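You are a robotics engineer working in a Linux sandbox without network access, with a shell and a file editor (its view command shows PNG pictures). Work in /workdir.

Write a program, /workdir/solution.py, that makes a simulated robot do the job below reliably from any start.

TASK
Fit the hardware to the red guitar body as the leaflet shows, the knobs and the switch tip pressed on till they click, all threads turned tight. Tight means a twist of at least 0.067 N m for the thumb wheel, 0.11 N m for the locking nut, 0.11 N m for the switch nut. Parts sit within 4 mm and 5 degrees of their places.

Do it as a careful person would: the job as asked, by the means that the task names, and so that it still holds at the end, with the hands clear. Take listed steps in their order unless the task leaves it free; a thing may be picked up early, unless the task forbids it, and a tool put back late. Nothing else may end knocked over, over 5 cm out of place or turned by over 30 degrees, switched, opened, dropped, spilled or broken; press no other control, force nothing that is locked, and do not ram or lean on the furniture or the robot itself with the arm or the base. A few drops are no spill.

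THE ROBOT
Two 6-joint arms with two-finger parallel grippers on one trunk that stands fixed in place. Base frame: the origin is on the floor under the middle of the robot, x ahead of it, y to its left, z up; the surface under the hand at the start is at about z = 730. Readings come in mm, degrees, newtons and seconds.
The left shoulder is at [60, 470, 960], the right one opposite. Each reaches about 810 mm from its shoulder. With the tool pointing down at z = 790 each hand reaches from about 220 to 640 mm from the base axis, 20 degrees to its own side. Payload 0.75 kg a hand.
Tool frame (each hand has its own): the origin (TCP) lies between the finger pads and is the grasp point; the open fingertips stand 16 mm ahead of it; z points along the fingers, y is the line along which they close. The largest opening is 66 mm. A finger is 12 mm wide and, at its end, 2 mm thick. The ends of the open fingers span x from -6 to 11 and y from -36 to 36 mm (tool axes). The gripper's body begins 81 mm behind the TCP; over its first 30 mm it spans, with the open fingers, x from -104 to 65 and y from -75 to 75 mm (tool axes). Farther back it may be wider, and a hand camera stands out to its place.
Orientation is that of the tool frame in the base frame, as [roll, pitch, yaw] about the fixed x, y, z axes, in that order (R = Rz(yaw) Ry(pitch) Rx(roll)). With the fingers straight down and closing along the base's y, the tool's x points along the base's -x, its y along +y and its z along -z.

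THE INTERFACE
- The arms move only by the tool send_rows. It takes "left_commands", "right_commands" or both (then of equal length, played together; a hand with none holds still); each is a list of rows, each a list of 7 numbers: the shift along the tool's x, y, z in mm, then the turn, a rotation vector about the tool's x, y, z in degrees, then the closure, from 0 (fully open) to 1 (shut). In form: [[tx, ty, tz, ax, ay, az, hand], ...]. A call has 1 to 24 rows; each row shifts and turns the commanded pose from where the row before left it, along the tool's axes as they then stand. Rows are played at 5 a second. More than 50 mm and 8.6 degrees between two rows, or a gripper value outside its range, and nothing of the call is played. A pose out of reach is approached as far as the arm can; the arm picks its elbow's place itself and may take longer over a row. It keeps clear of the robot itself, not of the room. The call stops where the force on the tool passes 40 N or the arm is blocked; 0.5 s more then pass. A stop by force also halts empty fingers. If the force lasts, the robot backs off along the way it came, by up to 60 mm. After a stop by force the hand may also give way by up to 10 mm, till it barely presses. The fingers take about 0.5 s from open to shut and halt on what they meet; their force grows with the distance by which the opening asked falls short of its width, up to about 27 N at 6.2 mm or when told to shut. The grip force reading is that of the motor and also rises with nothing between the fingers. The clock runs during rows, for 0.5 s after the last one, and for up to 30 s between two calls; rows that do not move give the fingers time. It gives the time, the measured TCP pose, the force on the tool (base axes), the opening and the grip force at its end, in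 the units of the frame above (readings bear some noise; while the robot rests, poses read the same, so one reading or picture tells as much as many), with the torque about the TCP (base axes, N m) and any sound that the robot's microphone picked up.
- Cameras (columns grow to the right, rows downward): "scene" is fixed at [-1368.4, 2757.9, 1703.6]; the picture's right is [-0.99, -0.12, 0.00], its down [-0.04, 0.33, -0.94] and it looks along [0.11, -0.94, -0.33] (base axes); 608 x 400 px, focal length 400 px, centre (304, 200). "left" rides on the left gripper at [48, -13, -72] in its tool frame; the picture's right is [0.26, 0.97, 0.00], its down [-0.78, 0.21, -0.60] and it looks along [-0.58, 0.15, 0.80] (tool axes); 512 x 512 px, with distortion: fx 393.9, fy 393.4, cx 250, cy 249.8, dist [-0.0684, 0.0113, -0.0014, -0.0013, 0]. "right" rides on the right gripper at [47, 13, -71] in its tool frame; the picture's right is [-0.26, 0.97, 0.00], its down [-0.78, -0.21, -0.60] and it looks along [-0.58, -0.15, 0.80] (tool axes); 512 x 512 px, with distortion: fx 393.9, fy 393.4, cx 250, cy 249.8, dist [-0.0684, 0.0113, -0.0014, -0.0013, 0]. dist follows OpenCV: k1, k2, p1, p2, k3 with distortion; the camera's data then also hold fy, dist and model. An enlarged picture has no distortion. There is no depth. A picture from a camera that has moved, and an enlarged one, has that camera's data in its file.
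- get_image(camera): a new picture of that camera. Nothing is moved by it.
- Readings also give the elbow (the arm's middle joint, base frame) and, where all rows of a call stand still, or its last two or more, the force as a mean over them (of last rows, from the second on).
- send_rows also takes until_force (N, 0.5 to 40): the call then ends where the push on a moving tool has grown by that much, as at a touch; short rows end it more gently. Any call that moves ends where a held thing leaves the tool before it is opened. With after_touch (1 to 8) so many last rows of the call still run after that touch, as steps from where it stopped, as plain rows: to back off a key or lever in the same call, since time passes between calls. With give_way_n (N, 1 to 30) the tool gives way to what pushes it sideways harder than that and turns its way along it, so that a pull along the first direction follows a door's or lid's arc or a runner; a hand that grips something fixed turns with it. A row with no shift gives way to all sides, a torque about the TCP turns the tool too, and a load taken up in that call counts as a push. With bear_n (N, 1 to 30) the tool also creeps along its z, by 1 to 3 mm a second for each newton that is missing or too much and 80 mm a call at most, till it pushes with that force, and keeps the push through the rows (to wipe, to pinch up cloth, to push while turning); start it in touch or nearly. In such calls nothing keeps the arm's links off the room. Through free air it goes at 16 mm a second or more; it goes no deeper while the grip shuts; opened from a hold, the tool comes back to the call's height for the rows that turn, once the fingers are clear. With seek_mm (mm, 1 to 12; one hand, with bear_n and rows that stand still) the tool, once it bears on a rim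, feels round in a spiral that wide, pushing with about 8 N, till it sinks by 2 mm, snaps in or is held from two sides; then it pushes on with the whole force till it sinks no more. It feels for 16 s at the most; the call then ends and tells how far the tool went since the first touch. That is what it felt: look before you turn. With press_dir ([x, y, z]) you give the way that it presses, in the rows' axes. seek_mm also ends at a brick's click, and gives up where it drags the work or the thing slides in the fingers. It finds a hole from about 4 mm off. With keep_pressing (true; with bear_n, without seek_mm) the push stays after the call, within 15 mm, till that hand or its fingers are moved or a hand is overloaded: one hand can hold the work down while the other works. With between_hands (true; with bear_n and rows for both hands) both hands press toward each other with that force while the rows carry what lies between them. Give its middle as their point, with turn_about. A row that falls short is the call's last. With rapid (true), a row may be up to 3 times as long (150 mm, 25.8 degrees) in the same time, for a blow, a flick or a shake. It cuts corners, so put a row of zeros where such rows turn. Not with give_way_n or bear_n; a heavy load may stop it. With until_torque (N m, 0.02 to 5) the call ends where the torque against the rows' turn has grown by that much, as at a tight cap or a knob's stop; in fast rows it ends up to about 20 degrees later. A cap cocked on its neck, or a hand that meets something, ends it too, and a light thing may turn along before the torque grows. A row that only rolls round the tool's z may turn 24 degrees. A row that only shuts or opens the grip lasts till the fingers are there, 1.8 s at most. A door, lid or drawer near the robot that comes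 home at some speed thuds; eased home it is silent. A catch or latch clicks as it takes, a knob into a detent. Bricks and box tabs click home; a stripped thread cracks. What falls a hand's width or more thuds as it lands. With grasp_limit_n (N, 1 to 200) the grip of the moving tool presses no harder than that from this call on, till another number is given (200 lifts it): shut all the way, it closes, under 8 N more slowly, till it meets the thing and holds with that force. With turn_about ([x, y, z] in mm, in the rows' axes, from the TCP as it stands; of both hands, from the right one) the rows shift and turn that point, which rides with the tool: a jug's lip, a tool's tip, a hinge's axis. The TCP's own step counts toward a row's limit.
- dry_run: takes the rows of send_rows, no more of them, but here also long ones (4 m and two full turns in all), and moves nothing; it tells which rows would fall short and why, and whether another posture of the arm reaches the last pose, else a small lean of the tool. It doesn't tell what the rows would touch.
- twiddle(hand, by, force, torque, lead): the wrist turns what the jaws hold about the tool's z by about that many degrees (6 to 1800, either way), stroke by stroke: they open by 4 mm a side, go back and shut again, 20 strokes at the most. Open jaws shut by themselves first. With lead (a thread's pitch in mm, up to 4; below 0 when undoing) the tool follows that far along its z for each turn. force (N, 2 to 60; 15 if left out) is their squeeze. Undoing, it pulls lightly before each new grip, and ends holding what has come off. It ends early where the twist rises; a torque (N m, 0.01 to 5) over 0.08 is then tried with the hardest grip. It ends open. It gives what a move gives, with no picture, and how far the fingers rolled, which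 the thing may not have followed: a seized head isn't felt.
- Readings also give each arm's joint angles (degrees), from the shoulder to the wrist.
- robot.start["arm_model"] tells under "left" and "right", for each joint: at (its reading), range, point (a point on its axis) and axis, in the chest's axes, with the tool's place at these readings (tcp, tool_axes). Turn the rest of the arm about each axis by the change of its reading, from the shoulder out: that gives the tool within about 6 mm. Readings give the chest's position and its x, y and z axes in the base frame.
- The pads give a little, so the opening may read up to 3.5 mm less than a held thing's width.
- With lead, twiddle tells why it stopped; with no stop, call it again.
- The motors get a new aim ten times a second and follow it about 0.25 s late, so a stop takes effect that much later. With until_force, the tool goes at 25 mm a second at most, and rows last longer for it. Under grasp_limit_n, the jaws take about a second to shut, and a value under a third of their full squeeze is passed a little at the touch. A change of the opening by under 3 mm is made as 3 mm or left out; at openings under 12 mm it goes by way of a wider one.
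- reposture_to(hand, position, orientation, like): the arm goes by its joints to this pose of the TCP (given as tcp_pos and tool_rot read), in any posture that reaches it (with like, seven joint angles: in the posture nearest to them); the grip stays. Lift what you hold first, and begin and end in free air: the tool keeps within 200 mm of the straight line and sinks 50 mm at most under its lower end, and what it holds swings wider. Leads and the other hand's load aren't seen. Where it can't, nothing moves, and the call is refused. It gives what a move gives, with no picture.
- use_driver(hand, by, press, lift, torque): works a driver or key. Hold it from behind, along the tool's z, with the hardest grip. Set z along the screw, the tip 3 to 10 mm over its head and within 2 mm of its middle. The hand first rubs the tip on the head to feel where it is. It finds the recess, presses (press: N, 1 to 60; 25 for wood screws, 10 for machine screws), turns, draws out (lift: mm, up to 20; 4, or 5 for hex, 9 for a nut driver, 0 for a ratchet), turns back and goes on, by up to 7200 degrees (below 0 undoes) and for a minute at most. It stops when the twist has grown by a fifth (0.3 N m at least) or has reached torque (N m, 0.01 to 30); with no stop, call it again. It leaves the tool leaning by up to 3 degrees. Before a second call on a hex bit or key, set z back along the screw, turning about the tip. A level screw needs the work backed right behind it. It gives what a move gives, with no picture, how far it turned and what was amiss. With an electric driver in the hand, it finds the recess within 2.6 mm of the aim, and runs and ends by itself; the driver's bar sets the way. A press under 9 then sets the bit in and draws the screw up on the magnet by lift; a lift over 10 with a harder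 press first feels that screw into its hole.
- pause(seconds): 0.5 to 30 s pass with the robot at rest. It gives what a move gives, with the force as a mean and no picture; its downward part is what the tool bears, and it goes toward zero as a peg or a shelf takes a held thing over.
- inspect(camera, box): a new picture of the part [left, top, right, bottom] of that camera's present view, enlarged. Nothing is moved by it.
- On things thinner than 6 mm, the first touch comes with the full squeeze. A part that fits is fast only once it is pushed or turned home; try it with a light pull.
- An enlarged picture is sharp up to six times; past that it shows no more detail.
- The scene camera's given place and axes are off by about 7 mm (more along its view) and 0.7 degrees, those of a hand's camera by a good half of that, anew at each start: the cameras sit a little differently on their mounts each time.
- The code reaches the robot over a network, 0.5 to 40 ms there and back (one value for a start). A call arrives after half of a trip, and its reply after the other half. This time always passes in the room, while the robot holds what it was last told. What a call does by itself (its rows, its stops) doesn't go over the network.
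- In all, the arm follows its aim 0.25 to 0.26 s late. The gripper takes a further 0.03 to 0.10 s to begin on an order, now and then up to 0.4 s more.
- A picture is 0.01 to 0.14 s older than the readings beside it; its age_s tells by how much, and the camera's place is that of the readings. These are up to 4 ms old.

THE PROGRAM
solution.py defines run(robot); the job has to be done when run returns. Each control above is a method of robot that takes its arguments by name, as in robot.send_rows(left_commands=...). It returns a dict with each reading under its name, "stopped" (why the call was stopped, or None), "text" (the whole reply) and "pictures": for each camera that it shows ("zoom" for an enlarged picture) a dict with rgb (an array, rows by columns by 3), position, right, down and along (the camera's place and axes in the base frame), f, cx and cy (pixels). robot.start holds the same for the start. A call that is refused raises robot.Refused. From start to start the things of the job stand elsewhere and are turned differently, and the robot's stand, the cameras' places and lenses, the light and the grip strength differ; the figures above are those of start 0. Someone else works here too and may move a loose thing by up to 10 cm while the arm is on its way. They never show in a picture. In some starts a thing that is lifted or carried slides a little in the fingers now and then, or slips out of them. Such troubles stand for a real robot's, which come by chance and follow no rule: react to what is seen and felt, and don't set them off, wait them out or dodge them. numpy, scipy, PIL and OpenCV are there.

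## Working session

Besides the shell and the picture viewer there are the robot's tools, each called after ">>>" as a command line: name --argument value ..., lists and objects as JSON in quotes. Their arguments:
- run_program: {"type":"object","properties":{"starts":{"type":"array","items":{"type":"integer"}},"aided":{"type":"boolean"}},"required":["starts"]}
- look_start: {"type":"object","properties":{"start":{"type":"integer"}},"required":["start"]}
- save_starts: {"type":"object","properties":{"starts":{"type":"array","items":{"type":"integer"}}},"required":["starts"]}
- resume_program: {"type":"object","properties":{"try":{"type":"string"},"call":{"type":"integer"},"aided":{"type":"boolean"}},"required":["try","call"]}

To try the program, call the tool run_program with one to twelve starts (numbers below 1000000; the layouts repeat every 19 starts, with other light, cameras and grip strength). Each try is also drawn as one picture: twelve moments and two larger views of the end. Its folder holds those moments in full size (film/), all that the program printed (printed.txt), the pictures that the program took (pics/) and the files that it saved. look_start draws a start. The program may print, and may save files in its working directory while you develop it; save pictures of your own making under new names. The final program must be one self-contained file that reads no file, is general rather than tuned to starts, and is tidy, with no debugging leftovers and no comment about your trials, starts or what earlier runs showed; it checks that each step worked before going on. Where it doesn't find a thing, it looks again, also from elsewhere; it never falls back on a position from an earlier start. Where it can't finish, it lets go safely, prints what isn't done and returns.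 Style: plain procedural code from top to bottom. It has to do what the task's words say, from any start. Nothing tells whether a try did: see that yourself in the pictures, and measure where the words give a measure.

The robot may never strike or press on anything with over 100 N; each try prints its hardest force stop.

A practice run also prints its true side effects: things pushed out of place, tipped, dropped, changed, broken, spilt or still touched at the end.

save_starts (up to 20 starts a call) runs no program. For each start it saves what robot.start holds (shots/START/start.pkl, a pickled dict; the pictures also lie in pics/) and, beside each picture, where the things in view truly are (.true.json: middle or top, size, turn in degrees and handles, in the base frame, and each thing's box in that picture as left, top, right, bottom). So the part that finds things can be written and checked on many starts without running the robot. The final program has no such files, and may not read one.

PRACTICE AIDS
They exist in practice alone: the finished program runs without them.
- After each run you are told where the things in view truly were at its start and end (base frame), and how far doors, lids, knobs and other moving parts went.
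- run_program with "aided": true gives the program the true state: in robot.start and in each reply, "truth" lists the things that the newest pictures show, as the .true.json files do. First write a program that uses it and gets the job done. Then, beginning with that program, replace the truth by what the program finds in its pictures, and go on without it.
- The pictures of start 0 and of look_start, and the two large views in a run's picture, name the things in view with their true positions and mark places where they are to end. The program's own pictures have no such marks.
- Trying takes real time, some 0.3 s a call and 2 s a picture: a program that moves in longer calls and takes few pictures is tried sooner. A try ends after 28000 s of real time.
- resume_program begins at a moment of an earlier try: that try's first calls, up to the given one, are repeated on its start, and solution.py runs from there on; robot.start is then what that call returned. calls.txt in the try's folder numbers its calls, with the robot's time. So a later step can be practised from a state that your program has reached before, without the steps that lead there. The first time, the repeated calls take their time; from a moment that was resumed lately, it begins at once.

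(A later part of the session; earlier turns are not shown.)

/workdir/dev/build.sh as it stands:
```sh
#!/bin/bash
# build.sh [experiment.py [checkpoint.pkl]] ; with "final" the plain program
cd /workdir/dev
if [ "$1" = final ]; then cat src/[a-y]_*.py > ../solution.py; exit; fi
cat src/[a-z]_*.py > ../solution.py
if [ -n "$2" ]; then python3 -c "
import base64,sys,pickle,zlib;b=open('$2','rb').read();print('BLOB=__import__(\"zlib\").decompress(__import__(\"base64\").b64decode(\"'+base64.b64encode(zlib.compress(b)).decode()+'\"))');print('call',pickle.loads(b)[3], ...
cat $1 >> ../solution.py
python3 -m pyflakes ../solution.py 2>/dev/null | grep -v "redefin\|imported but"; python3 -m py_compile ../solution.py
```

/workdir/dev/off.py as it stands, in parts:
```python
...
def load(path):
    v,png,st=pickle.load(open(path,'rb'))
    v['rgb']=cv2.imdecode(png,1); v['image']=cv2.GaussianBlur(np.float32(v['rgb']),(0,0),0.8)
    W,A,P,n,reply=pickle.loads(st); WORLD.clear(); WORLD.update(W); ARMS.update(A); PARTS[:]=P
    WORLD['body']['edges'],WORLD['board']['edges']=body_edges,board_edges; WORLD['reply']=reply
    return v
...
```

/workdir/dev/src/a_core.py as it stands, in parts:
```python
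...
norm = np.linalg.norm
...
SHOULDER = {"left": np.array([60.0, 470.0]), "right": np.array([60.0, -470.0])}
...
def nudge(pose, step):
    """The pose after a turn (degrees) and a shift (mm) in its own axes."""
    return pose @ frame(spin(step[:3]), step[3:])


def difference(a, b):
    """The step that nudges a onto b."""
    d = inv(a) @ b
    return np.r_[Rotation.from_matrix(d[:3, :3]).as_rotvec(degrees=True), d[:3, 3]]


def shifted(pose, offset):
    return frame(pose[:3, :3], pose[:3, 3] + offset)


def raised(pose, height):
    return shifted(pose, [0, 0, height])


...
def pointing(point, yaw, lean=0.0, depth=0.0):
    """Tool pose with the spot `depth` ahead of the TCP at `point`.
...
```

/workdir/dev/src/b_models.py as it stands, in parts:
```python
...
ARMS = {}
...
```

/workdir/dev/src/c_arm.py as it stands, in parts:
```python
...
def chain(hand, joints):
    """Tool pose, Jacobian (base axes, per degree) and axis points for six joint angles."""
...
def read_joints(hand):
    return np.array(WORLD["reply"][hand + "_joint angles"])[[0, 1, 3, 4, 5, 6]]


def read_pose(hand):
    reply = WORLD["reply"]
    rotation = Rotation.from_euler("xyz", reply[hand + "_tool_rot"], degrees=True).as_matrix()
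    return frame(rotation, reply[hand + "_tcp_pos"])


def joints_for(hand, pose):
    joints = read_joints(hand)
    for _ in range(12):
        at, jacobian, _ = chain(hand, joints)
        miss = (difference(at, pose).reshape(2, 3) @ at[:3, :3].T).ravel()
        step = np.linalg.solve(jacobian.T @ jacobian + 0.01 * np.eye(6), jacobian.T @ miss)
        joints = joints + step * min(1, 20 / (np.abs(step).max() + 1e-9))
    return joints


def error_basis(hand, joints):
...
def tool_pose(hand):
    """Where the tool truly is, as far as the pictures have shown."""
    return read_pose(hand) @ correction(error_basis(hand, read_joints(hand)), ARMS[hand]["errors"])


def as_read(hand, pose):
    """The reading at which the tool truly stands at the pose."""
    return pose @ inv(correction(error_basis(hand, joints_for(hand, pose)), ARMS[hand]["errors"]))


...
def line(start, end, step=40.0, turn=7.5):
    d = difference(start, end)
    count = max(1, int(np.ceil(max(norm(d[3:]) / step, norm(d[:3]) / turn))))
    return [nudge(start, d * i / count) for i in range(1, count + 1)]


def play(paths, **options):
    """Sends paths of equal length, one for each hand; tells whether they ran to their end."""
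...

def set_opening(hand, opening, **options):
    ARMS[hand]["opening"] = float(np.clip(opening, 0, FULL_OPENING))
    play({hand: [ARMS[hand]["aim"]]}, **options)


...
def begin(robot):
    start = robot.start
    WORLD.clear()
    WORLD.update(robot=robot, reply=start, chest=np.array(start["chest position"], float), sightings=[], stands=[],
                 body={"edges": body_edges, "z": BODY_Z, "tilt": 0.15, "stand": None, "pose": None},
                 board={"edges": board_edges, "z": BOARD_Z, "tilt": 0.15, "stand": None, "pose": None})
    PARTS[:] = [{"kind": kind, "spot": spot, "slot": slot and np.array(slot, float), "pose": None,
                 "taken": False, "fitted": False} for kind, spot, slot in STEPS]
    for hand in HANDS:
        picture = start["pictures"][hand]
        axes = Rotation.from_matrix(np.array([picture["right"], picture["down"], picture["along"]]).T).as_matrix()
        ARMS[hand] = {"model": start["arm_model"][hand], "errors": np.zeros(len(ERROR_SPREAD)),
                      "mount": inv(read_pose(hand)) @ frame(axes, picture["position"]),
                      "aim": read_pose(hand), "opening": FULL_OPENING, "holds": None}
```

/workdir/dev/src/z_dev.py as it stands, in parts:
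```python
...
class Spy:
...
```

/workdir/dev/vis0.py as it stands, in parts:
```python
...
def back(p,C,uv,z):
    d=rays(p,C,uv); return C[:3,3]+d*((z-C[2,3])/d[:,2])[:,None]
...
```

View /workdir/pics/m1.png

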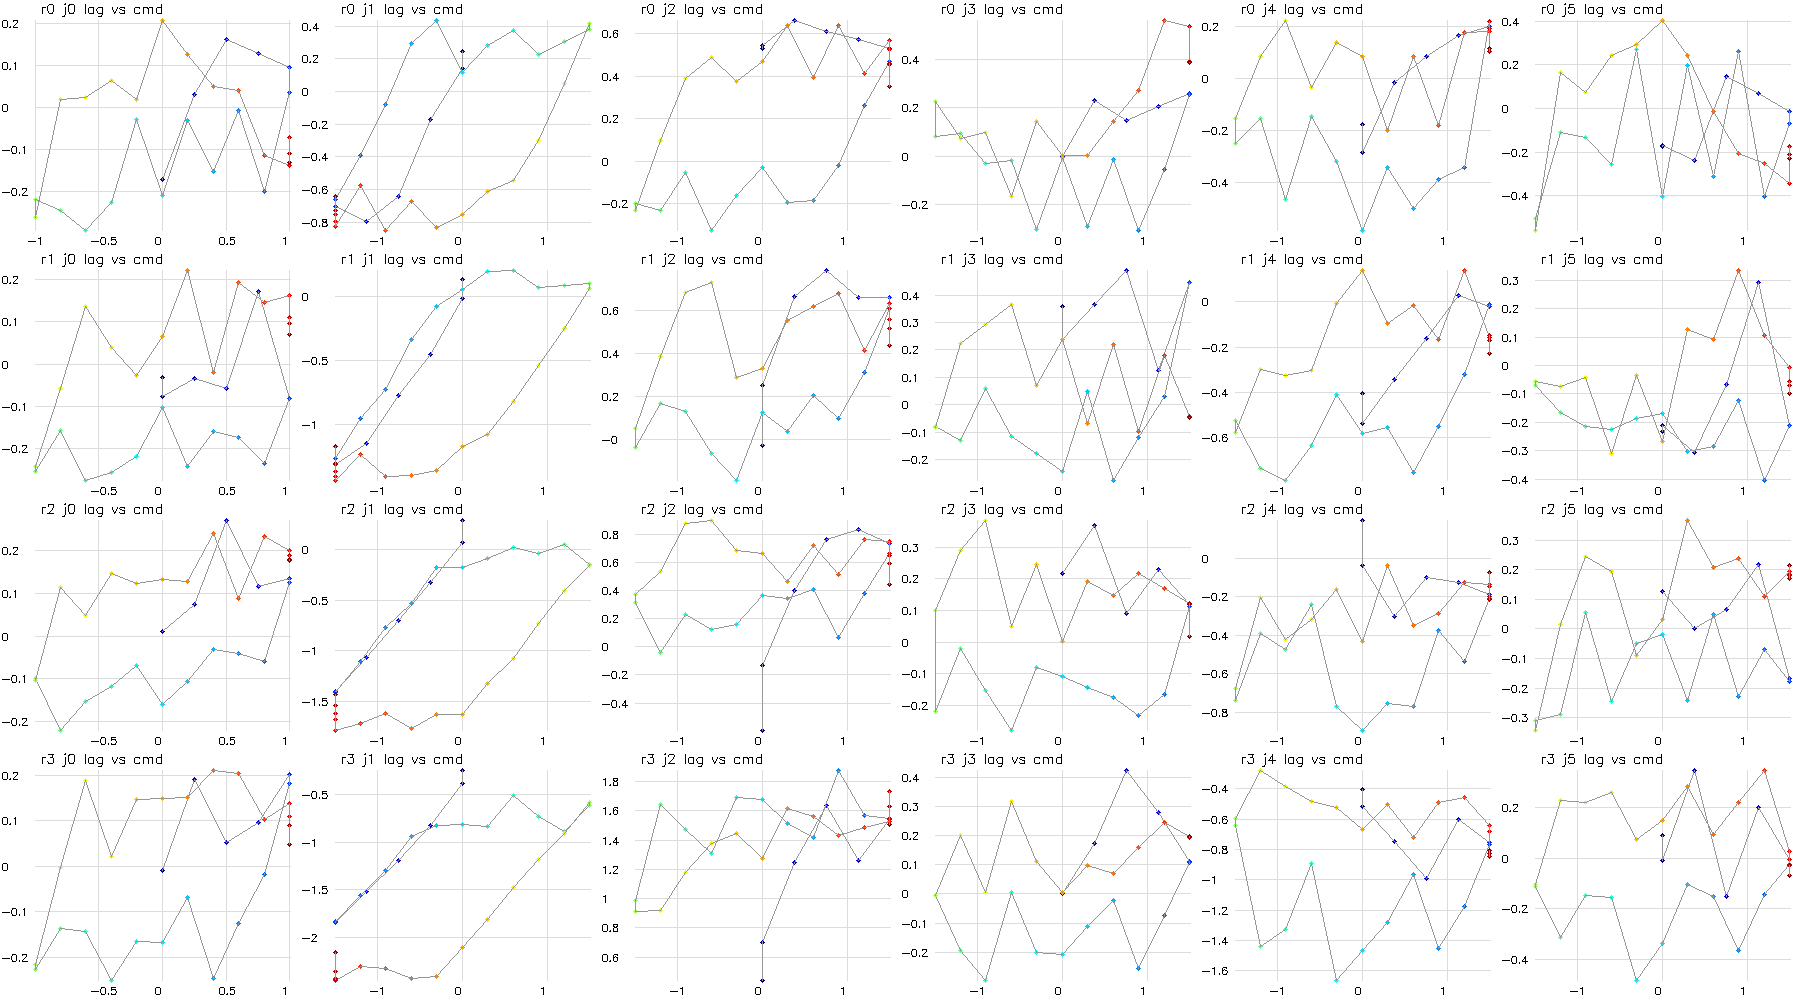

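```bash
cd /workdir/dev; cat > o9.py <<'E'
exec(open('off.py').read())
class R: pass
r=R(); r.start=pickle.load(open('../shots/6/start.pkl','rb')); begin(r)
for run in ('024_start6','024_start4'):
  L=pickle.load(open('../runs/%s/id.pkl'%run,'rb'))
  S=[l for l in L if l[0][0]==(0 if run[-1]=='6' else 1)][:28]
  for a,b in zip(S,S[1:]):
    dq=b[3]-a[3]; dc=b[2]-a[2]
    P=chain('right',b[2])[0]; Q=chain('right',b[3])[0]
    print('dc',dc[[0,1]],'dq',dq,'lag',b[2]-b[3],'tool',difference(Q,P))
E
python3 o9.py
```

```text
dc [-0. -0.] dq [-0.    0.11 -0.02  0.    0.11 -0.  ] lag [-0.17  0.14  0.54  0.   -0.29 -0.17] tool [ 0.    0.4   0.    3.32 -0.9   2.68]
dc [ 0.25 -0.37] dq [ 0.05 -0.06  0.26  0.15  0.1   0.44] lag [ 0.03 -0.17  0.66  0.23 -0.02 -0.24] tool [-0.15  0.48 -0.1   4.42  0.65  1.46]
dc [ 0.25 -0.38] dq [ 0.12  0.09  0.43  0.46  0.27 -0.01] lag [ 0.16 -0.64  0.61  0.15  0.09  0.15] tool [-0.1   0.06  0.09  3.37  1.13 -1.12]
dc [ 0.25 -0.38] dq [ 0.28 -0.22  0.42  0.32  0.29  0.45] lag [ 0.13 -0.8   0.57  0.2   0.17  0.07] tool [-0.14 -0.06  0.09  3.04  1.09 -2.02]
dc [ 0.25 -0.38] dq [ 0.28 -0.47  0.41  0.32  0.34  0.46] lag [ 0.09 -0.7   0.53  0.26  0.2  -0.01] tool [-0.18  0.03  0.08  3.1   1.01 -1.64]
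dc [0. 0.] dq [ 0.06 -0.04  0.06  0.   -0.02  0.06] lag [ 0.03 -0.66  0.47  0.26  0.22 -0.07] tool [-0.18  0.03  0.08  2.79  0.71 -1.65]
dc [-0.2  0.3] dq [ 0.03  0.03 -0.09  0.01  0.26  0.03] lag [-0.2  -0.39  0.26 -0.05 -0.34 -0.4 ] tool [ 0.02 -0.47 -0.24 -0.17 -1.13 -1.05]
dc [-0.2  0.3] dq [-0.39 -0.01 -0.02 -0.05 -0.25 -0.96] lag [-0.01 -0.08 -0.02 -0.3  -0.39  0.26] tool [ 0.2  -0.49  0.05 -1.67 -0.74 -0.47]
dc [-0.2  0.3] dq [-0.05 -0.07 -0.13 -0.59 -0.19  0.27] lag [-0.15  0.29 -0.18 -0.01 -0.5  -0.31] tool [ 0.   -0.39 -0.17 -2.48 -0.78  0.84]
dc [-0.2  0.3] dq [-0.32  0.16 -0.29 -0.02 -0.46 -0.81] lag [-0.03  0.44 -0.19 -0.29 -0.34  0.2 ] tool [ 0.2  -0.1   0.02 -1.65 -0.85  1.58]
dc [-0.2  0.3] dq [-0.02  0.62 -0.46 -0.58 -0.06  0.3 ] lag [-0.21  0.11 -0.03 -0.01 -0.58 -0.41] tool [ 0.   -0.5  -0.2  -2.01 -1.09  0.48]
dc [-0.2  0.3] dq [-0.38  0.13 -0.17 -0.   -0.56 -0.98] lag [-0.03  0.28 -0.16 -0.3  -0.32  0.27] tool [ 0.21 -0.2   0.08 -1.65 -0.87  0.91]
dc [-0.2  0.3] dq [-0.    0.21 -0.14 -0.59 -0.48  0.23] lag [-0.22  0.37 -0.32 -0.02 -0.15 -0.26] tool [ 0.01 -0.09 -0.04 -1.99 -1.25  0.84]
dc [-0.2  0.3] dq [-0.13  0.44 -0.57 -0.29  0.02 -0.42] lag [-0.29  0.23 -0.05 -0.03 -0.47 -0.13] tool [ 0.03 -0.29  0.13 -1.41 -1.63  1.05]
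dc [-0.2  0.3] dq [-0.25  0.22 -0.12 -0.42 -0.61 -0.32] lag [-0.24  0.31 -0.23  0.09 -0.15 -0.11] tool [-0.06 -0.07  0.2  -1.44 -1.13  0.87]
dc [-0.2  0.3] dq [-0.23  0.23 -0.33 -0.29 -0.2   0.09] lag [-0.22  0.38 -0.2   0.08 -0.25 -0.5 ] tool [-0.05 -0.07 -0.23 -1.36 -1.02  1.38]
dc [-0. -0.] dq [ 0.04 -0.04  0.03 -0.15 -0.1   0.05] lag [-0.26  0.42 -0.23  0.23 -0.15 -0.56] tool [-0.15  0.04 -0.13 -1.15 -0.91  1.48]
dc [ 0.2 -0.3] dq [-0.08  0.07 -0.03  0.45  0.06 -0.42] lag [0.02 0.05 0.1  0.07 0.08 0.16] tool [-0.06  0.23  0.2   1.12  0.33  0.59]
dc [ 0.2 -0.3] dq [0.2  0.05 0.01 0.27 0.16 0.39] lag [ 0.02 -0.3   0.39  0.1   0.23  0.08] tool [-0.07  0.31  0.13  2.93  0.44 -0.25]
dc [ 0.2 -0.3] dq [ 0.16 -0.05  0.2   0.57  0.56  0.13] lag [ 0.06 -0.55  0.49 -0.17 -0.03  0.24] tool [ 0.11 -0.09  0.06  2.18 -0.01 -1.21]
dc [ 0.2 -0.3] dq [ 0.24 -0.24  0.41 -0.01  0.13  0.25] lag [ 0.02 -0.61  0.38  0.14  0.14  0.29] tool [-0.09 -0.1   0.38  1.83  0.45 -1.9 ]
dc [ 0.2 -0.3] dq [ 0.01 -0.16  0.21  0.44  0.35  0.19] lag [ 0.21 -0.75  0.47  0.    0.09  0.41] tool [-0.   -0.2   0.2   2.    1.11 -2.29]
dc [ 0.2 -0.3] dq [ 0.28 -0.22  0.13  0.3   0.59  0.46] lag [ 0.13 -0.83  0.64  0.   -0.2   0.24] tool [-0.   -0.4   0.12  2.1   0.65 -2.08]
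dc [ 0.2 -0.3] dq [ 0.27 -0.46  0.54  0.16  0.01  0.56] lag [ 0.05 -0.67  0.39  0.14  0.09 -0.02] tool [-0.1  -0.19  0.04  1.68  0.59 -2.09]
dc [ 0.2 -0.3] dq [ 0.21 -0.13  0.05  0.17  0.57  0.49] lag [ 0.04 -0.85  0.64  0.27 -0.18 -0.21] tool [-0.2  -0.39 -0.05  2.19  0.81 -2.06]
dc [ 0.2 -0.3] dq [ 0.35 -0.57  0.53  0.01 -0.06  0.35] lag [-0.11 -0.58  0.41  0.56  0.18 -0.25] tool [-0.39  0.02  0.26  2.37  0.72 -1.47]
dc [ 0.2 -0.3] dq [ 0.22 -0.05  0.14  0.33  0.3   0.39] lag [-0.14 -0.82  0.57  0.53  0.18 -0.34] tool [-0.38 -0.07  0.17  3.    0.51 -2.14]
dc [0. 0.] dq [ 0.04  0.08 -0.17  0.    0.09  0.04] lag [ 0.14  0.2  -0.34  0.24  0.24  0.21] tool [-0.2   0.1   0.2  -0.91  1.8   0.09]
dc [ 0.25 -0.37] dq [ 0.16  0.06 -0.17  0.49  0.71  0.48] lag [ 0.24 -0.23  0.21  0.13 -0.1   0.1 ] tool [-0.11 -0.12 -0.07  0.5   2.19 -0.85]
dc [ 0.25 -0.37] dq [ 0.25 -0.02  0.07  0.61  0.54  0.22] lag [ 0.24 -0.59  0.52 -0.11 -0.27  0.26] tool [ 0.09 -0.34 -0.04  1.14  1.49 -2.18]
dc [ 0.25 -0.38] dq [ 0.32 -0.02  0.15  0.03  0.16  0.81] lag [ 0.17 -0.94  0.74  0.24 -0.05 -0.17] tool [-0.2  -0.25 -0.21  2.63  1.93 -3.9 ]
dc [ 0.25 -0.37] dq [ 0.24 -0.06  0.51  0.63  0.24 -0.  ] lag [ 0.18 -1.26  0.61 -0.02  0.08  0.2 ] tool [-0.   -0.56 -0.    1.72  1.39 -6.77]
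dc [0. 0.] dq [ 0.03 -0.04  0.05  0.   -0.01  0.03] lag [ 0.15 -1.22  0.56 -0.02  0.09  0.18] tool [-0.   -0.56 -0.    1.51  1.19 -6.69]
dc [-0.2  0.3] dq [-0.03 -0.    0.01 -0.13  0.1  -0.16] lag [-0.02 -0.91  0.25 -0.19 -0.31  0.04] tool [ 0.13 -0.97 -0.06 -1.31 -0.53 -5.81]
dc [-0.2  0.3] dq [-0.01  0.02 -0.07 -0.5  -0.13 -0.14] lag [-0.21 -0.63  0.02  0.   -0.47 -0.12] tool [-0.03 -1.09  0.08 -2.81 -1.45 -4.75]
dc [-0.2  0.3] dq [-0.26 -0.06 -0.39 -0.03 -0.14 -0.25] lag [-0.15 -0.27  0.11 -0.27 -0.63 -0.18] tool [ 0.21 -0.79 -0.18 -2.07 -1.87 -1.59]
dc [-0.2  0.3] dq [-0.31  0.05 -0.05 -0.02 -0.59 -0.7 ] lag [-0.04 -0.02 -0.13 -0.55 -0.34  0.23] tool [ 0.45 -0.5  -0.04 -2.1  -1.88 -0.76]
dc [-0.2  0.3] dq [-0.01  0.03 -0.13 -0.73 -0.3   0.09] lag [-0.23  0.25 -0.3  -0.12 -0.34 -0.16] tool [ 0.1  -0.4  -0.   -2.6  -2.1   0.58]
dc [-0.2  0.3] dq [-0.27  0.31 -0.35 -0.12 -0.17 -0.2 ] lag [-0.16  0.24 -0.26 -0.3  -0.48 -0.26] tool [ 0.25 -0.5  -0.27 -2.79 -2.11  0.69]
dc [-0.2  0.3] dq [-0.24  0.49 -0.6  -0.12 -0.19 -0.67] lag [-0.12  0.04  0.04 -0.48 -0.58  0.11] tool [ 0.4  -0.49 -0.04 -1.64 -2.34  0.51]
dc [-0.2  0.3] dq [-0.04  0.19 -0.09 -0.6  -0.52 -0.09] lag [-0.29  0.15 -0.17 -0.18 -0.37 -0.09] tool [ 0.16 -0.38  0.09 -1.97 -2.77  0.45]
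dc [-0.2  0.3] dq [-0.29  0.34 -0.37 -0.11 -0.27 -0.22] lag [-0.19  0.12 -0.11 -0.37 -0.39 -0.17] tool [ 0.31 -0.38 -0.19 -1.71 -2.6   0.46]
dc [-0.2  0.3] dq [-0.14  0.12 -0.04 -0.59 -0.5  -0.3 ] lag [-0.25  0.3  -0.37 -0.08 -0.19 -0.17] tool [ 0.08 -0.26  0.03 -2.21 -2.27  0.79]
dc [0. 0.] dq [-0.04  0.04 -0.05  0.    0.01 -0.04] lag [-0.21  0.25 -0.31 -0.08 -0.2  -0.14] tool [ 0.08 -0.26  0.03 -2.02 -1.96  0.68]
dc [ 0.2 -0.3] dq [ 0.03 -0.01 -0.04  0.    0.04  0.03] lag [-0.04 -0.04  0.02  0.22  0.05  0.14] tool [-0.18  0.03  0.3   0.23  0.32 -0.21]
dc [ 0.2 -0.3] dq [ 0.03  0.02 -0.03  0.58  0.73  0.18] lag [ 0.13 -0.36  0.35 -0.07 -0.37  0.26] tool [ 0.06 -0.38  0.09  0.06  0.84 -1.31]
dc [ 0.2 -0.3] dq [ 0.18  0.    0.04 -0.   -0.04  0.28] lag [ 0.15 -0.66  0.61  0.24 -0.03  0.27] tool [-0.2  -0.09  0.26  2.2   1.88 -2.54]
dc [ 0.2 -0.3] dq [ 0.18 -0.03  0.44  0.23  0.1   0.55] lag [ 0.17 -0.93  0.47  0.31  0.17  0.02] tool [-0.25 -0.3   0.03  1.4   2.16 -5.21]
dc [ 0.2 -0.3] dq [ 0.11 -0.09  0.15  0.6   0.63 -0.03] lag [ 0.26 -1.15  0.61  0.01 -0.16  0.35] tool [-0.   -0.7   0.1   0.77  2.   -6.19]
dc [ 0.2 -0.3] dq [ 0.27 -0.06  0.18  0.25  0.08  0.53] lag [ 0.19 -1.39  0.73  0.05  0.06  0.13] tool [-0.05 -0.6  -0.04  1.83  1.61 -7.47]
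dc [ 0.2 -0.3] dq [ 0.25 -0.48  0.59  0.13  0.09  0.09] lag [ 0.13 -1.21  0.44  0.23  0.27  0.34] tool [-0.19 -0.5   0.33  1.16  1.72 -7.29]
dc [ 0.2 -0.3] dq [ 0.27 -0.31  0.3   0.26  0.3   0.53] lag [ 0.06 -1.2   0.44  0.27  0.27  0.11] tool [-0.23 -0.49  0.19  1.23  1.31 -7.19]
dc [ 0.2 -0.3] dq [ 0.13 -0.31  0.35  0.26  0.15  0.48] lag [ 0.14 -1.18  0.38  0.3   0.42 -0.07] tool [-0.27 -0.37 -0.05  1.52  1.99 -7.28]
dc [ 0.2 -0.3] dq [ 0.3  -0.15 -0.03  0.15  0.98  0.23] lag [ 0.04 -1.33  0.71  0.45 -0.26  0.  ] tool [-0.41 -0.86  0.19  1.06  1.66 -6.9 ]
```

```bash
cd /workdir/dev; python3 - <<'E'
s=open('src/c_arm.py').read()
s=s.replace('''def joints_for(hand, pose):
    joints = read_joints(hand)
    for _ in range(12):
''','''def joints_for(hand, pose, near=None):
    joints = read_joints(hand) if near is None else near
    for _ in range(16):
''')
s=s.replace('''        joints = joints + step * min(1, 20 / (np.abs(step).max() + 1e-9))
''','''        joints = joints + step * min(1, 20 / (np.abs(step).max() + 1e-9))
        if np.abs(step).max() < 0.005:
            break
''')
s=s.replace('''def set_opening(''','''def friction(hand, pose):
    """By how many degrees each joint's friction holds it back."""
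    out = norm(pose[:2, 3] - SHOULDER[hand])
    return np.array([0.12, np.interp(out, [300, 480], [0.46, 0.68]), 0.25, 0.08, 0.18, 0.05])


def glide(hand, poses, step=40.0, free=True, **options):
    """Takes the tool in straight lines through true poses, with each joint's aim leading by its friction.

    A move through free air also teaches the steady part of the joints' lag.
    """
    arm, path = ARMS[hand], [read_pose(hand)]
    for pose in poses:
        path += line(path[-1], as_read(hand, pose), step)
    last = difference(path[-2], path[-1])
    if norm(last[3:]) > 4:
        path[-1:] = [nudge(path[-1], -last * share) for share in (0.3, 2 / norm(last[3:]) * 0.5, 0)]
    joints = joints_for(hand, path[0])
    way = np.clip((joints_for(hand, arm["aim"]) - joints - arm["lag"]) / friction(hand, path[0]), -1, 1)
    aims = [arm["aim"]]
    for pose in path[1:]:
        before, joints = joints, joints_for(hand, pose, joints)
        way = np.clip(way + (joints - before) / 0.02, -1, 1)
        lead = arm["lag"] + way * friction(hand, pose)
        for at in ([before, joints] if len(aims) == 1 else [joints]):
            aims += line(aims[-1], chain(hand, at + lead)[0], 49, 8.4)
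    done = play({hand: aims[1:]}, **options)
    if done and free:
        arm["lag"] = arm["lag"] + np.abs(way) * (joints - joints_for(hand, read_pose(hand)))
    return done


def set_opening(''')
s=s.replace('''"aim": read_pose(hand), "opening"''','''"aim": read_pose(hand), "lag": np.zeros(6), "opening"''')
open('src/c_arm.py','w').write(s)
E
cat > x8.py <<'E'
def run(robot):
    begin(Spy(robot)); h = "right"; arm = ARMS[h]; log = []; rng = np.random.default_rng(1)
    def go(tag, P, step=40):
        q0 = joints_for(h, read_pose(h)); lag0 = arm["lag"].copy()
        glide(h, [P], step); q1 = joints_for(h, read_pose(h))
        log.append((tag, q0, joints_for(h, P), q1, joints_for(h, arm["aim"]), lag0, difference(P, tool_pose(h))))
    for r, lean in ((300, 0), (380, 0), (440, 0), (500, 0), (545, 0), (580, 0), (640, 20)):
        P = pointing([60 + r, -470, 830], 0, lean)
        go((r, "far"), raised(P, 40)); go((r, "d25"), raised(P, 15), 10); go((r, "d10"), raised(P, 5), 4); go((r, "d5"), P, 3)
        for k in range(3):
            Q = shifted(P, np.r_[rng.normal(0, 1.5, 2), 0])
            for i in range(3): go((r, "lat%d" % i), Q)
        go((r, "u4"), raised(Q, 4), 2); go((r, "u10"), raised(Q, 14), 4); go((r, "d14"), Q, 4); go((r, "u8"), raised(Q, 8), 3); go((r, "d8"), Q, 3)
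    pickle.dump(log, open("id.pkl", "wb"))
E
./build.sh x8.py
```

```text
(no output)
```

>>> run_program --starts '[6]' --aided true

```text
start 6: the program ran to its end; ended at 150 s after 126 calls; force stops 0; side effects: none; picture: runs/025_start6/film.png
truly, at the start (base frame, mm): open-coil pickup middle [498.0, 245.0, 742.0], turned -79.0 degrees; pickup ring middle [635.0, -379.0, 749.0], turned -84.0 degrees; covered pickup middle [496.0, 328.0, 742.0], turned -98.0 degrees; pickup ring middle [645.0, -479.0, 749.0], turned -84.0 degrees; guitar bridge middle [676.0, 243.0, 736.0], turned -70.0 degrees; tailpiece middle [690.0, 343.0, 737.0], turned -123.0 degrees; switch washer middle [544.0, -369.0, 748.0], turned -84.0 degrees; thumb wheel middle [483.0, -361.0, 749.0], turned -84.0 degrees; locking nut middle [494.0, -472.0, 746.0], turned -84.0 degrees; thumb wheel middle [488.0, -416.0, 749.0], turned -84.0 degrees; locking nut middle [500.0, -528.0, 746.0], turned -84.0 degrees; volume knob middle [423.0, -367.0, 747.0], turned -84.0 degrees; volume knob middle [434.0, -478.0, 747.0], turned -84.0 degrees; tone knob middle [429.0, -422.0, 747.0], turned -84.0 degrees; tone knob middle [440.0, -534.0, 747.0], turned -84.0 degrees; switch nut middle [551.0, -438.0, 751.0], turned -84.0 degrees
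truly, at the end (base frame, mm): open-coil pickup middle [498.0, 245.0, 742.0], turned -79.0 degrees; covered pickup middle [496.0, 328.0, 742.0], turned -98.0 degrees; pickup ring middle [645.0, -479.0, 749.0], turned -84.0 degrees; guitar bridge middle [676.0, 243.0, 736.0], turned -70.0 degrees; tailpiece middle [690.0, 343.0, 737.0], turned -123.0 degrees; parts board middle [551.0, -438.0, 740.0], turned -84.0 degrees; guitar body middle [557.0, -30.0, 770.0], turned -90.0 degrees
```

```bash
cd /workdir/dev; cat > o9.py <<'E'
exec(open('off.py').read())
import sys
L=pickle.load(open('../runs/%s/id.pkl'%sys.argv[1],'rb'))
for tag,q0,qd,q1,qc,lag0,miss in L:
    print('%-14s'%str(tag),'miss',miss[3:].round(1),miss[:3].round(1),'want',(qd-q0)[[0,1,2,4]].round(1),'err',(q1-qd)[[0,1,2,4]].round(1))
E
python3 o9.py 025_start6
```

```text
(300, 'far')   miss [-1.9  0.5  0.1] [-0.1  0.2  0. ] want [ -0.8  14.7  16.6 -32. ] err [ 0.   0.4 -0.5  0.3]
(300, 'd25')   miss [ 0.4  0.  -0.8] [ 0.1 -0.1  0. ] want [-0.   3.1  2.2 -5.5] err [ 0.1 -0.2  0.1  0. ]
(300, 'd10')   miss [ 0.4 -0.2 -0.3] [ 0.1 -0.2  0. ] want [-0.1  1.7  0.5 -2.1] err [ 0.  -0.2  0.2 -0.2]
(300, 'd5')    miss [0.2 0.1 0.3] [-0.3  0.1 -0.1] want [-0.   1.   0.  -0.8] err [-0.2  0.1 -0.   0.1]
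(300, 'lat0')  miss [ 0.7 -0.5  1. ] [0.1 0.1 0.2] want [ 0.4  0.  -0.1 -0. ] err [-0.   0.1  0.1 -0.1]
(300, 'lat1')  miss [0.6 0.1 0.6] [ 0.1  0.2 -0.1] want [ 0.  -0.1 -0.1  0.1] err [0.1 0.1 0.  0.1]
(300, 'lat2')  miss [-0.3  0.8  0.1] [-0.1  0.  -0.1] want [-0.1 -0.1 -0.  -0.1] err [ 0.1  0.1 -0.1 -0. ]
(300, 'lat0')  miss [-0.6  0.1 -0.5] [-0.1 -0.2 -0.2] want [-0.7 -0.1  0.1  0. ] err [-0.1 -0.1 -0.  -0.1]
(300, 'lat1')  miss [ 1.4 -0.3  0.1] [0.1 0.2 0.1] want [0.1 0.1 0.  0.1] err [-0.  -0.1  0.2  0.1]
(300, 'lat2')  miss [-0.1  0.3 -0.4] [-0.   0.1  0.2] want [ 0.   0.1 -0.2 -0.1] err [ 0.   0.  -0.1  0.2]
(300, 'lat0')  miss [-1.6 -0.6  0.1] [ 0.  -0.2  0.1] want [ 0.5  0.1 -0.1 -0.2] err [-0.1  0.2 -0.2 -0.2]
(300, 'lat1')  miss [0.3 0.9 0.9] [ 0.1 -0.1  0.2] want [ 0.1 -0.2  0.2  0.2] err [ 0.2  0.1  0.2 -0.3]
(300, 'lat2')  miss [1.5 0.1 0.5] [ 0.1  0.2 -0.3] want [-0.2 -0.1 -0.2  0.3] err [ 0.1 -0.   0.2  0. ]
(300, 'u4')    miss [-0.  -0.6 -0.4] [-0.2 -0.1  0.1] want [-0.1 -0.6 -0.4  0.8] err [-0.2 -0.1  0.  -0. ]
(300, 'u10')   miss [-0.5 -0.6  1.1] [-0.2  0.1  0.1] want [ 0.2 -1.4 -0.6  2.1] err [-0.2  0.3 -0.1 -0.1]
(300, 'd14')   miss [-2.2  0.4 -3.5] [ 0.2 -0.3 -0.1] want [ 0.2  1.8  0.9 -2.8] err [ 0.2 -0.4 -0.4  0.5]
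(300, 'u8')    miss [1.1 0.3 1.5] [ 0.2 -0.2 -0.1] want [-0.2 -0.9  0.   1.1] err [ 0.2 -0.   0.5 -0.6]
(300, 'd8')    miss [ 0.7 -0.3 -0.2] [ 0.   0.2 -0.2] want [-0.2  1.3 -0.  -1. ] err [-0.1 -0.  -0.   0.2]
(380, 'far')   miss [ 0.8 -0.2  2.5] [-0.3  0.4  0.1] want [ -0.1   6.7 -20.1  13.2] err [-0.2  0.4  0.   0. ]
(380, 'd25')   miss [-2.2  0.4 -2.5] [-0.1 -0.1  0.2] want [ 0.2  2.4  1.5 -4.3] err [ 0.  -0.  -0.6  0.5]
(380, 'd10')   miss [0.4 0.2 0. ] [-0.  -0.2 -0.1] want [-0.   1.2  1.1 -2.2] err [ 0.  -0.2  0.3 -0.3]
(380, 'd5')    miss [ 0.9 -0.3  0.3] [ 0.1  0.3 -0.2] want [-0.   0.8 -0.  -0.5] err [ 0.   0.1 -0.   0.3]
(380, 'lat0')  miss [-0.5 -0.6  0.4] [0.2 0.  0. ] want [ 0.1 -0.2  0.2 -0.3] err [ 0.   0.1 -0.1 -0. ]
(380, 'lat1')  miss [-0.2 -0.4  0.9] [ 0.2  0.1 -0. ] want [-0.  -0.1  0.1  0. ] err [ 0.   0.2 -0.1  0. ]
(380, 'lat2')  miss [1.1 1.1 0.5] [-0.2  0.1 -0.1] want [-0.  -0.2  0.1 -0. ] err [ 0.1 -0.   0.2 -0.1]
(380, 'lat0')  miss [ 0.8 -0.1 -0.6] [ 0.  -0.1  0.3] want [-0.1  0.2 -0.5  0.2] err [-0.  -0.2  0.3 -0.1]
(380, 'lat1')  miss [ 0.  -0.6 -0.4] [ 0.2 -0.1  0.2] want [ 0.   0.2 -0.3  0.1] err [ 0.  -0.1  0.1 -0.1]
(380, 'lat2')  miss [-0.7  0.2  0.2] [-0.1  0.  -0.2] want [-0.   0.1 -0.1  0.1] err [-0.   0.1 -0.1  0. ]
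(380, 'lat0')  miss [-1.1  0.5  0.1] [-0.1  0.  -0.2] want [ 0.1 -0.2  0.3 -0.1] err [ 0.   0.2 -0.3  0.1]
(380, 'lat1')  miss [-0.7  0.5  0.6] [ 0.  -0.3  0.3] want [-0.  -0.2  0.3 -0.1] err [ 0.1  0.   0.1 -0.4]
(380, 'lat2')  miss [1.5 0.3 0.5] [ 0.   0.4 -0.3] want [-0.1 -0.  -0.1  0.4] err [0.  0.  0.1 0.3]
(380, 'u4')    miss [ 0.8 -0.6  0.6] [0.1 0.2 0.1] want [-0.  -0.5 -0.2  0.4] err [-0.   0.1  0.1  0.1]
(380, 'u10')   miss [-0.5  0.2  0.4] [-0.1  0.1  0.1] want [ 0.  -1.3 -0.6  1.6] err [-0.   0.2 -0.2  0.1]
(380, 'd14')   miss [-2.5  0.3 -3.1] [-0.1 -0.7 -0.2] want [ 0.   1.5  0.9 -2.5] err [-0.  -0.4 -0.1 -0.2]
(380, 'u8')    miss [ 1.3 -0.   2.3] [ 0.2  0.4 -0. ] want [ 0.  -0.6 -0.2  1.5] err [0.1 0.3 0.1 0. ]
(380, 'd8')    miss [-1.2  0.2 -3. ] [ 0.1 -0.3 -0.1] want [-0.1  0.7  0.3 -1.4] err [ 0.1 -0.4 -0.2  0.2]
(440, 'far')   miss [ 2.2 -0.1  3.8] [-0.1  0.4 -0.2] want [ -0.2   5.4 -17.5  12.4] err [-0.1  0.2  0.5 -0.3]
(440, 'd25')   miss [-2.3 -0.2 -1.8] [-0.1  0.  -0.2] want [ 0.1  2.1  1.  -3.6] err [-0.1  0.2 -0.7  0.5]
(440, 'd10')   miss [ 0.2 -0.2 -0.6] [ 0.  -0.1  0.4] want [ 0.1  0.8  1.2 -2.1] err [-0.  -0.1  0.1 -0.1]
(440, 'd5')    miss [-0.4  0.1  0.2] [0.  0.  0.2] want [ 0.   0.7  0.1 -0.7] err [ 0.   0.1 -0.1  0. ]
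(440, 'lat0')  miss [ 0.6 -0.1  1.9] [ 0.   0.1 -0.3] want [-0.  -0.3  0.4 -0.2] err [-0.   0.2  0.1 -0.2]
(440, 'lat1')  miss [2.  0.  1.2] [0.1 0.4 0.1] want [ 0.  -0.2 -0.1  0.2] err [0.1 0.  0.2 0.1]
(440, 'lat2')  miss [-1.3  0.2 -1.2] [-0.  -0.3 -0. ] want [-0.1 -0.  -0.2 -0.1] err [ 0.  -0.1 -0.1 -0.1]
(440, 'lat0')  miss [-1.5  0.2 -1.2] [ 0.  -0.5 -0. ] want [0.1 0.1 0.  0.1] err [ 0.  -0.2  0.  -0.3]
(440, 'lat1')  miss [ 0.4  0.  -0.2] [0.  0.1 0. ] want [-0.   0.2 -0.   0.3] err [ 0.  -0.  -0.   0.1]
(440, 'lat2')  miss [-0.5  0.3  0.6] [-0.1 -0.1 -0. ] want [-0.   0.   0.  -0.1] err [-0.   0.1 -0.  -0.2]
(440, 'lat0')  miss [1.9 0.2 0.6] [-0.   0.3  0.1] want [-0.2  0.  -0.2  0.3] err [ 0.  -0.1  0.3  0.1]
(440, 'lat1')  miss [-0.4 -0.9 -0.5] [0. 0. 0.] want [-0.   0.1 -0.3 -0.1] err [-0.1  0.  -0.1  0.1]
(440, 'lat2')  miss [-0.6 -0.6 -0.5] [ 0.  -0.1  0.1] want [ 0.1 -0.   0.1 -0.1] err [-0.1 -0.  -0.1  0. ]
(440, 'u4')    miss [0.6 1.  1.7] [ 0.   0.2 -0.2] want [ 0.1 -0.4 -0.1  0.6] err [ 0.1  0.2  0.  -0. ]
(440, 'u10')   miss [ 1.2 -0.4  0.9] [ 0.1  0.2 -0.1] want [-0.1 -1.2 -0.5  1.6] err [-0.   0.   0.2  0. ]
(440, 'd14')   miss [-2.4  0.1 -4. ] [-0.2 -0.5 -0. ] want [ 0.   1.4  0.5 -2.1] err [-0.1 -0.3 -0.4  0.2]
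(440, 'u8')    miss [1.  0.  2.9] [0.1 0.1 0.2] want [ 0.1 -0.5  0.   1. ] err [ 0.1  0.2  0.3 -0.4]
(440, 'd8')    miss [ 1.7  0.5 -1.5] [-0.1  0.3  0.1] want [-0.1  0.6  0.1 -0.8] err [ 0.  -0.3  0.1  0.5]
(500, 'far')   miss [-0.3 -1.3  2. ] [ 0.1  0.4 -0.2] want [  0.    7.1 -20.8  13.4] err [-0.1  0.5 -0.4  0.4]
(500, 'd25')   miss [-2.  -0.1 -2.8] [ 0.1 -0.6 -0.1] want [ 0.1  1.5  2.1 -4. ] err [ 0.  -0.2 -0.1 -0.2]
(500, 'd10')   miss [-0.8  1.   0.1] [-0.2 -0.2 -0.2] want [-0.   1.1  0.7 -1.2] err [ 0.   0.  -0.  -0.2]
(500, 'd5')    miss [-0.6  0.1 -0.1] [-0.1 -0.2  0.2] want [-0.   0.4  0.3 -0.5] err [-0.  -0.   0.  -0.2]
(500, 'lat0')  miss [ 1.1 -0.7  1.7] [0.2 0.4 0.1] want [-0.  -0.2  0.4  0. ] err [-0.   0.2 -0.   0.2]
(500, 'lat1')  miss [2.3 0.2 2.9] [-0.   0.5  0.1] want [ 0.  -0.2  0.  -0.2] err [0.  0.2 0.3 0. ]
(500, 'lat2')  miss [ 0.4 -0.   0.5] [-0.1  0.1  0.1] want [-0.  -0.2 -0.3 -0. ] err [-0.   0.   0.1  0. ]
(500, 'lat0')  miss [-0.3 -0.6 -3.1] [ 0.1  0.1 -0.2] want [ 0.   0.2 -0.5  0.2] err [-0.  -0.2 -0.4  0.6]
(500, 'lat1')  miss [-2.4 -0.1 -2.2] [-0.  -0.5 -0.2] want [ 0.   0.2  0.4 -0.6] err [-0.  -0.1 -0.3 -0.1]
(500, 'lat2')  miss [0.6 0.8 0.6] [-0.   0.  -0.2] want [0.  0.1 0.3 0.1] err [ 0.1 -0.1  0.2 -0.2]
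(500, 'lat0')  miss [ 1.7 -0.4  1.7] [-0.1  0.3  0.4] want [ 0.1  0.4 -0.9  0.5] err [-0.1  0.   0.3 -0. ]
(500, 'lat1')  miss [-0.5 -0.2 -0.1] [-0.1  0.1  0.2] want [ 0.1 -0.  -0.3  0. ] err [-0.1  0.1 -0.3  0.2]
(500, 'lat2')  miss [-1.5 -0.  -0.8] [-0.  -0.1 -0. ] want [ 0.1 -0.1  0.3 -0.2] err [-0.   0.1 -0.4  0.2]
(500, 'u4')    miss [1.4 0.5 3.5] [ 0.  -0.  -0.3] want [ 0.  -0.5  0.2  0.4] err [ 0.1  0.   0.7 -0.7]
(500, 'u10')   miss [ 1.  -0.7  0.9] [ 0.4  0.5 -0. ] want [-0.1 -0.9 -1.2  2.1] err [ 0.1  0.2 -0.2  0.5]
(500, 'd14')   miss [-2.5 -0.1 -4.3] [ 0.  -0.5 -0. ] want [-0.1  1.   0.9 -2.4] err [-0.  -0.2 -0.5  0.2]
(500, 'u8')    miss [0.6 0.4 3.9] [-0.1 -0.1 -0.1] want [ 0.  -0.5  0.1  0.9] err [ 0.   0.2  0.5 -0.8]
(500, 'd8')    miss [ 0.   0.4 -3.2] [-0.1 -0.1 -0.1] want [-0.   0.5 -0.1 -0.3] err [ 0.  -0.4 -0.   0.3]
(545, 'far')   miss [ 0.6 -0.2  1.6] [0.1 0.4 0.1] want [ -0.2   6.6 -19.6  13.1] err [ 0.   0.3 -0.2  0.3]
(545, 'd25')   miss [-1.6  0.1 -1.8] [ 0.  -0.1  0.1] want [-0.   1.2  2.3 -3.9] err [ 0.   0.2 -0.7  0.4]
(545, 'd10')   miss [-0.8  0.2 -0.5] [-0.  -0.1 -0. ] want [-0.   0.5  1.4 -1.8] err [ 0.   0.1 -0.2  0.1]
(545, 'd5')    miss [ 0.5  0.  -0.2] [-0.  -0.1 -0. ] want [-0.   0.3  0.5 -0.7] err [-0.  -0.2  0.4 -0.3]
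(545, 'lat0')  miss [1.7 0.7 4.7] [-0.2  0.1  0. ] want [-0.3 -0.7  1.4 -0.6] err [ 0.   0.1  0.8 -0.8]
(545, 'lat1')  miss [ 0.1 -0.7 -0.7] [-0.1  0.2 -0.1] want [-0.  -0.1 -0.8  0.8] err [-0.1  0.1 -0.3  0.4]
(545, 'lat2')  miss [-0.8 -0.6 -0.9] [ 0.1 -0.  -0. ] want [ 0.1 -0.1  0.3 -0.4] err [-0.   0.1 -0.4  0.3]
(545, 'lat0')  miss [ 0.4  0.1 -1.7] [-0.  -0.1 -0. ] want [ 0.3  0.8 -1.3  0.5] err [ 0.  -0.3  0.3 -0. ]
(545, 'lat1')  miss [0.3 0.1 0.4] [-0.   0.1 -0. ] want [-0.   0.3 -0.3  0. ] err [0. 0. 0. 0.]
(545, 'lat2')  miss [-1.6  0.6 -1.1] [-0.1 -0.4 -0. ] want [-0. -0. -0. -0.] err [ 0.  -0.  -0.1 -0.2]
(545, 'lat0')  miss [ 0.2 -0.4  0. ] [-0. -0.  0.] want [ 0.1  0.2 -0.1  0.3] err [-0.  -0.1  0.1 -0. ]
(545, 'lat1')  miss [0.5 0.1 0.1] [-0. -0.  0.] want [ 0.   0.1 -0.1  0. ] err [ 0.  -0.1  0.2 -0.1]
(545, 'lat2')  miss [0.4 0.1 0.7] [-0.   0.1  0. ] want [-0.   0.1 -0.2  0.1] err [ 0.   0.   0.1 -0. ]
(545, 'u4')    miss [ 0.8 -0.3  2.5] [ 0.2  0.4 -0. ] want [-0.  -0.3 -0.3  0.5] err [ 0.   0.3 -0.1  0.2]
(545, 'u10')   miss [ 0.2 -0.   1.9] [ 0.1  0.2 -0. ] want [-0.  -1.  -0.5  1.2] err [ 0.   0.2 -0.1  0. ]
(545, 'd14')   miss [-1.9  0.4 -6.1] [ 0.  -0.5  0.1] want [-0.   0.8  1.  -1.9] err [ 0.  -0.4 -0.4  0.3]
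(545, 'u8')    miss [0.2 0.8 3.8] [-0.2 -0.1 -0. ] want [-0.  -0.2 -0.1  0.7] err [ 0.   0.1  0.5 -0.7]
(545, 'd8')    miss [-0.9 -0.2 -3.6] [ 0.1 -0.4 -0.1] want [-0.   0.4 -0.  -0.3] err [ 0.  -0.4  0.  -0. ]
(580, 'far')   miss [0.8 0.5 2.5] [-0.1  0.5  0.2] want [ -0.    8.7 -23.8  15.5] err [ 0.   0.5 -0.4  0.4]
(580, 'd25')   miss [-0.8 -0.3  0.8] [0.1 0.1 0.2] want [-0.   0.3  3.7 -4.5] err [ 0.   0.5 -0.8  0.4]
(580, 'd10')   miss [ 1.3 -0.5  3.8] [ 0.1  0.2 -0.2] want [-0.  -0.   1.8 -1.9] err [-0.  -0.   0.8 -0.6]
(580, 'd5')    miss [-0.5 -0.6 -4.2] [ 0.1 -0.2 -0.2] want [ 0.   0.3 -0.3 -0.2] err [-0.  -0.3 -0.2  0.3]
(580, 'lat0')  miss [ 0.1  1.2 -1.6] [ 0.  -0.2  0.1] want [-0.1  1.5 -2.1  0.8] err [ 0.1 -0.4  0.4 -0.3]
(580, 'lat1')  miss [ 0.2 -0.   0.1] [-0.2  0.3  0.1] want [-0.1  0.4 -0.4  0.3] err [-0.1  0.4 -0.7  0.6]
(580, 'lat2')  miss [-0.8 -0.1  1.5] [ 0.  -0.  -0.1] want [ 0.1 -0.4  0.7 -0.6] err [-0.   0.4 -0.5  0.1]
(580, 'lat0')  miss [ 1.1 -0.7  3.6] [ 0.2  0.1 -0. ] want [ 0.5 -1.8  3.2 -1.4] err [ 0.  -0.1  0.8 -0.7]
(580, 'lat1')  miss [1.2 0.9 2.2] [-0.2  0.2  0. ] want [-0.   0.1 -0.8  0.7] err [ 0.  -0.1  0.6 -0.3]
(580, 'lat2')  miss [-0.5  0.2 -3.8] [-0.2 -0.   0. ] want [-0.   0.1 -0.6  0.3] err [-0.  -0.  -0.7  0.7]
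(580, 'lat0')  miss [-1.8 -0.6 -4.4] [ 0.1 -0.6  0. ] want [-0.2  0.6 -0.4 -0.2] err [-0.  -0.3 -0.2 -0.1]
(580, 'lat1')  miss [ 1.5 -0.3  1.7] [0.  0.2 0. ] want [0.  0.3 0.2 0.1] err [-0.  -0.2  0.7 -0.3]
(580, 'lat2')  miss [-0.2 -0.2  0.1] [0.  0.2 0. ] want [ 0.   0.2 -0.7  0.3] err [-0.   0.4 -0.7  0.5]
(580, 'u4')    miss [ 1.1 -0.1  3.5] [ 0.   0.5 -0. ] want [ 0.  -0.6  0.3  0.1] err [-0.   0.4 -0.2  0.2]
(580, 'u10')   miss [ 0.1 -0.1  2.7] [0.  0.2 0. ] want [ 0.  -0.9 -0.8  1.2] err [-0.   0.4 -0.2  0. ]
(580, 'd14')   miss [-0.4  0.5 -0.2] [ 0.1 -0.4  0.1] want [ 0.   0.3  1.6 -2.1] err [ 0.1 -0.4  0.7 -0.7]
(580, 'u8')    miss [ 0.6  0.1 -0.9] [0.  0.1 0. ] want [-0.1 -0.  -1.4  1.9] err [ 0.  -0.1  0.1  0.2]
(580, 'd8')    miss [-1.6 -0.3 -5.5] [ 0.  -0.6  0. ] want [-0.   0.5  0.7 -1.3] err [-0.  -0.5 -0.2  0. ]
(640, 'far')   miss [ 3.1 -0.9  5.2] [ 0.1  0.5 -0. ] want [ -0.1  -4.2   3.8 -19. ] err [-0.1  0.4  0.2 -0.1]
(640, 'd25')   miss [-3.4  0.1 -6.8] [ 0.  -0.7 -0.2] want [ 0.1  0.9  2.1 -3.5] err [ 0.  -0.8  0.3 -0.2]
(640, 'd10')   miss [-0.2  0.6  0.2] [-0.1 -0.3 -0.2] want [-0.   1.5  0.4 -1.2] err [ 0.  -0.2  0.4 -0.6]
(640, 'd5')    miss [-0.3 -0.4  0. ] [-0.1 -0.1  0.1] want [-0.   0.5 -0.1 -0.1] err [-0.1 -0.   0.  -0.1]
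(640, 'lat0')  miss [1.4 1.6 1.8] [-0.1  0.4  0.1] want [-0.2 -0.2  0.4 -0.1] err [ 0.1  0.3 -0.2  0.3]
(640, 'lat1')  miss [2.3 0.1 2.7] [0.1 0.5 0.1] want [-0.1 -0.3  0.2 -0.3] err [ 0.1  0.3 -0.1  0.3]
(640, 'lat2')  miss [ 1.3 -0.2  2.6] [ 0.1  0.1 -0. ] want [-0.1 -0.3  0.1 -0.3] err [ 0.   0.2  0.2 -0.3]
(640, 'lat0')  miss [ 0.2 -0.6 -1.3] [0.  0.2 0.1] want [ 0.3  0.1 -0.8  0.6] err [-0.  -0.1 -0.1  0.4]
(640, 'lat1')  miss [ 0.1 -0.4 -1.4] [-0.1  0.2 -0.3] want [ 0.   0.1  0.1 -0.4] err [-0.1 -0.1 -0.2  0.4]
(640, 'lat2')  miss [-1.3 -0.6  0.1] [ 0.  -0.5 -0.2] want [ 0.1  0.1  0.2 -0.4] err [-0.  -0.1  0.2 -0.6]
(640, 'lat0')  miss [1.5 1.2 1.8] [-0.   0.1  0.2] want [-0.1 -0.5  1.   0. ] err [ 0.1  0.   0.4 -0.3]
(640, 'lat1')  miss [-2.4  0.2 -3. ] [-0.1 -0.1  0.1] want [-0.1 -0.  -0.4  0.3] err [-0.   0.  -0.7  0.6]
(640, 'lat2')  miss [-1.4 -0.4 -1.5] [ 0.1 -0.3  0. ] want [ 0.  -0.   0.7 -0.6] err [-0.  -0.1 -0.  -0.1]
(640, 'u4')    miss [2.1 0.2 1.9] [-0.2  0.4  0. ] want [ 0.  -0.1 -0.2  0.7] err [-0.   0.1  0.2  0.1]
(640, 'u10')   miss [-1.  -0.7  0.7] [ 0.2 -0.2  0. ] want [ 0.  -0.8 -0.8  1.2] err [ 0.   0.2 -0.2 -0.1]
(640, 'd14')   miss [-2.3 -0.4 -5. ] [ 0.2 -0.5  0. ] want [-0.   0.7  1.2 -1.7] err [ 0.  -0.7  0.4 -0.2]
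(640, 'u8')    miss [1.6 0.5 2. ] [-0.1  0.4  0.2] want [-0.   0.1 -0.9  1.2] err [ 0.   0.3 -0.1  0.3]
(640, 'd8')    miss [-2.1  0.3 -1.5] [-0.1 -0.1 -0.4] want [-0.   0.3  0.6 -1.3] err [-0.   0.2 -0.8  0.5]
```

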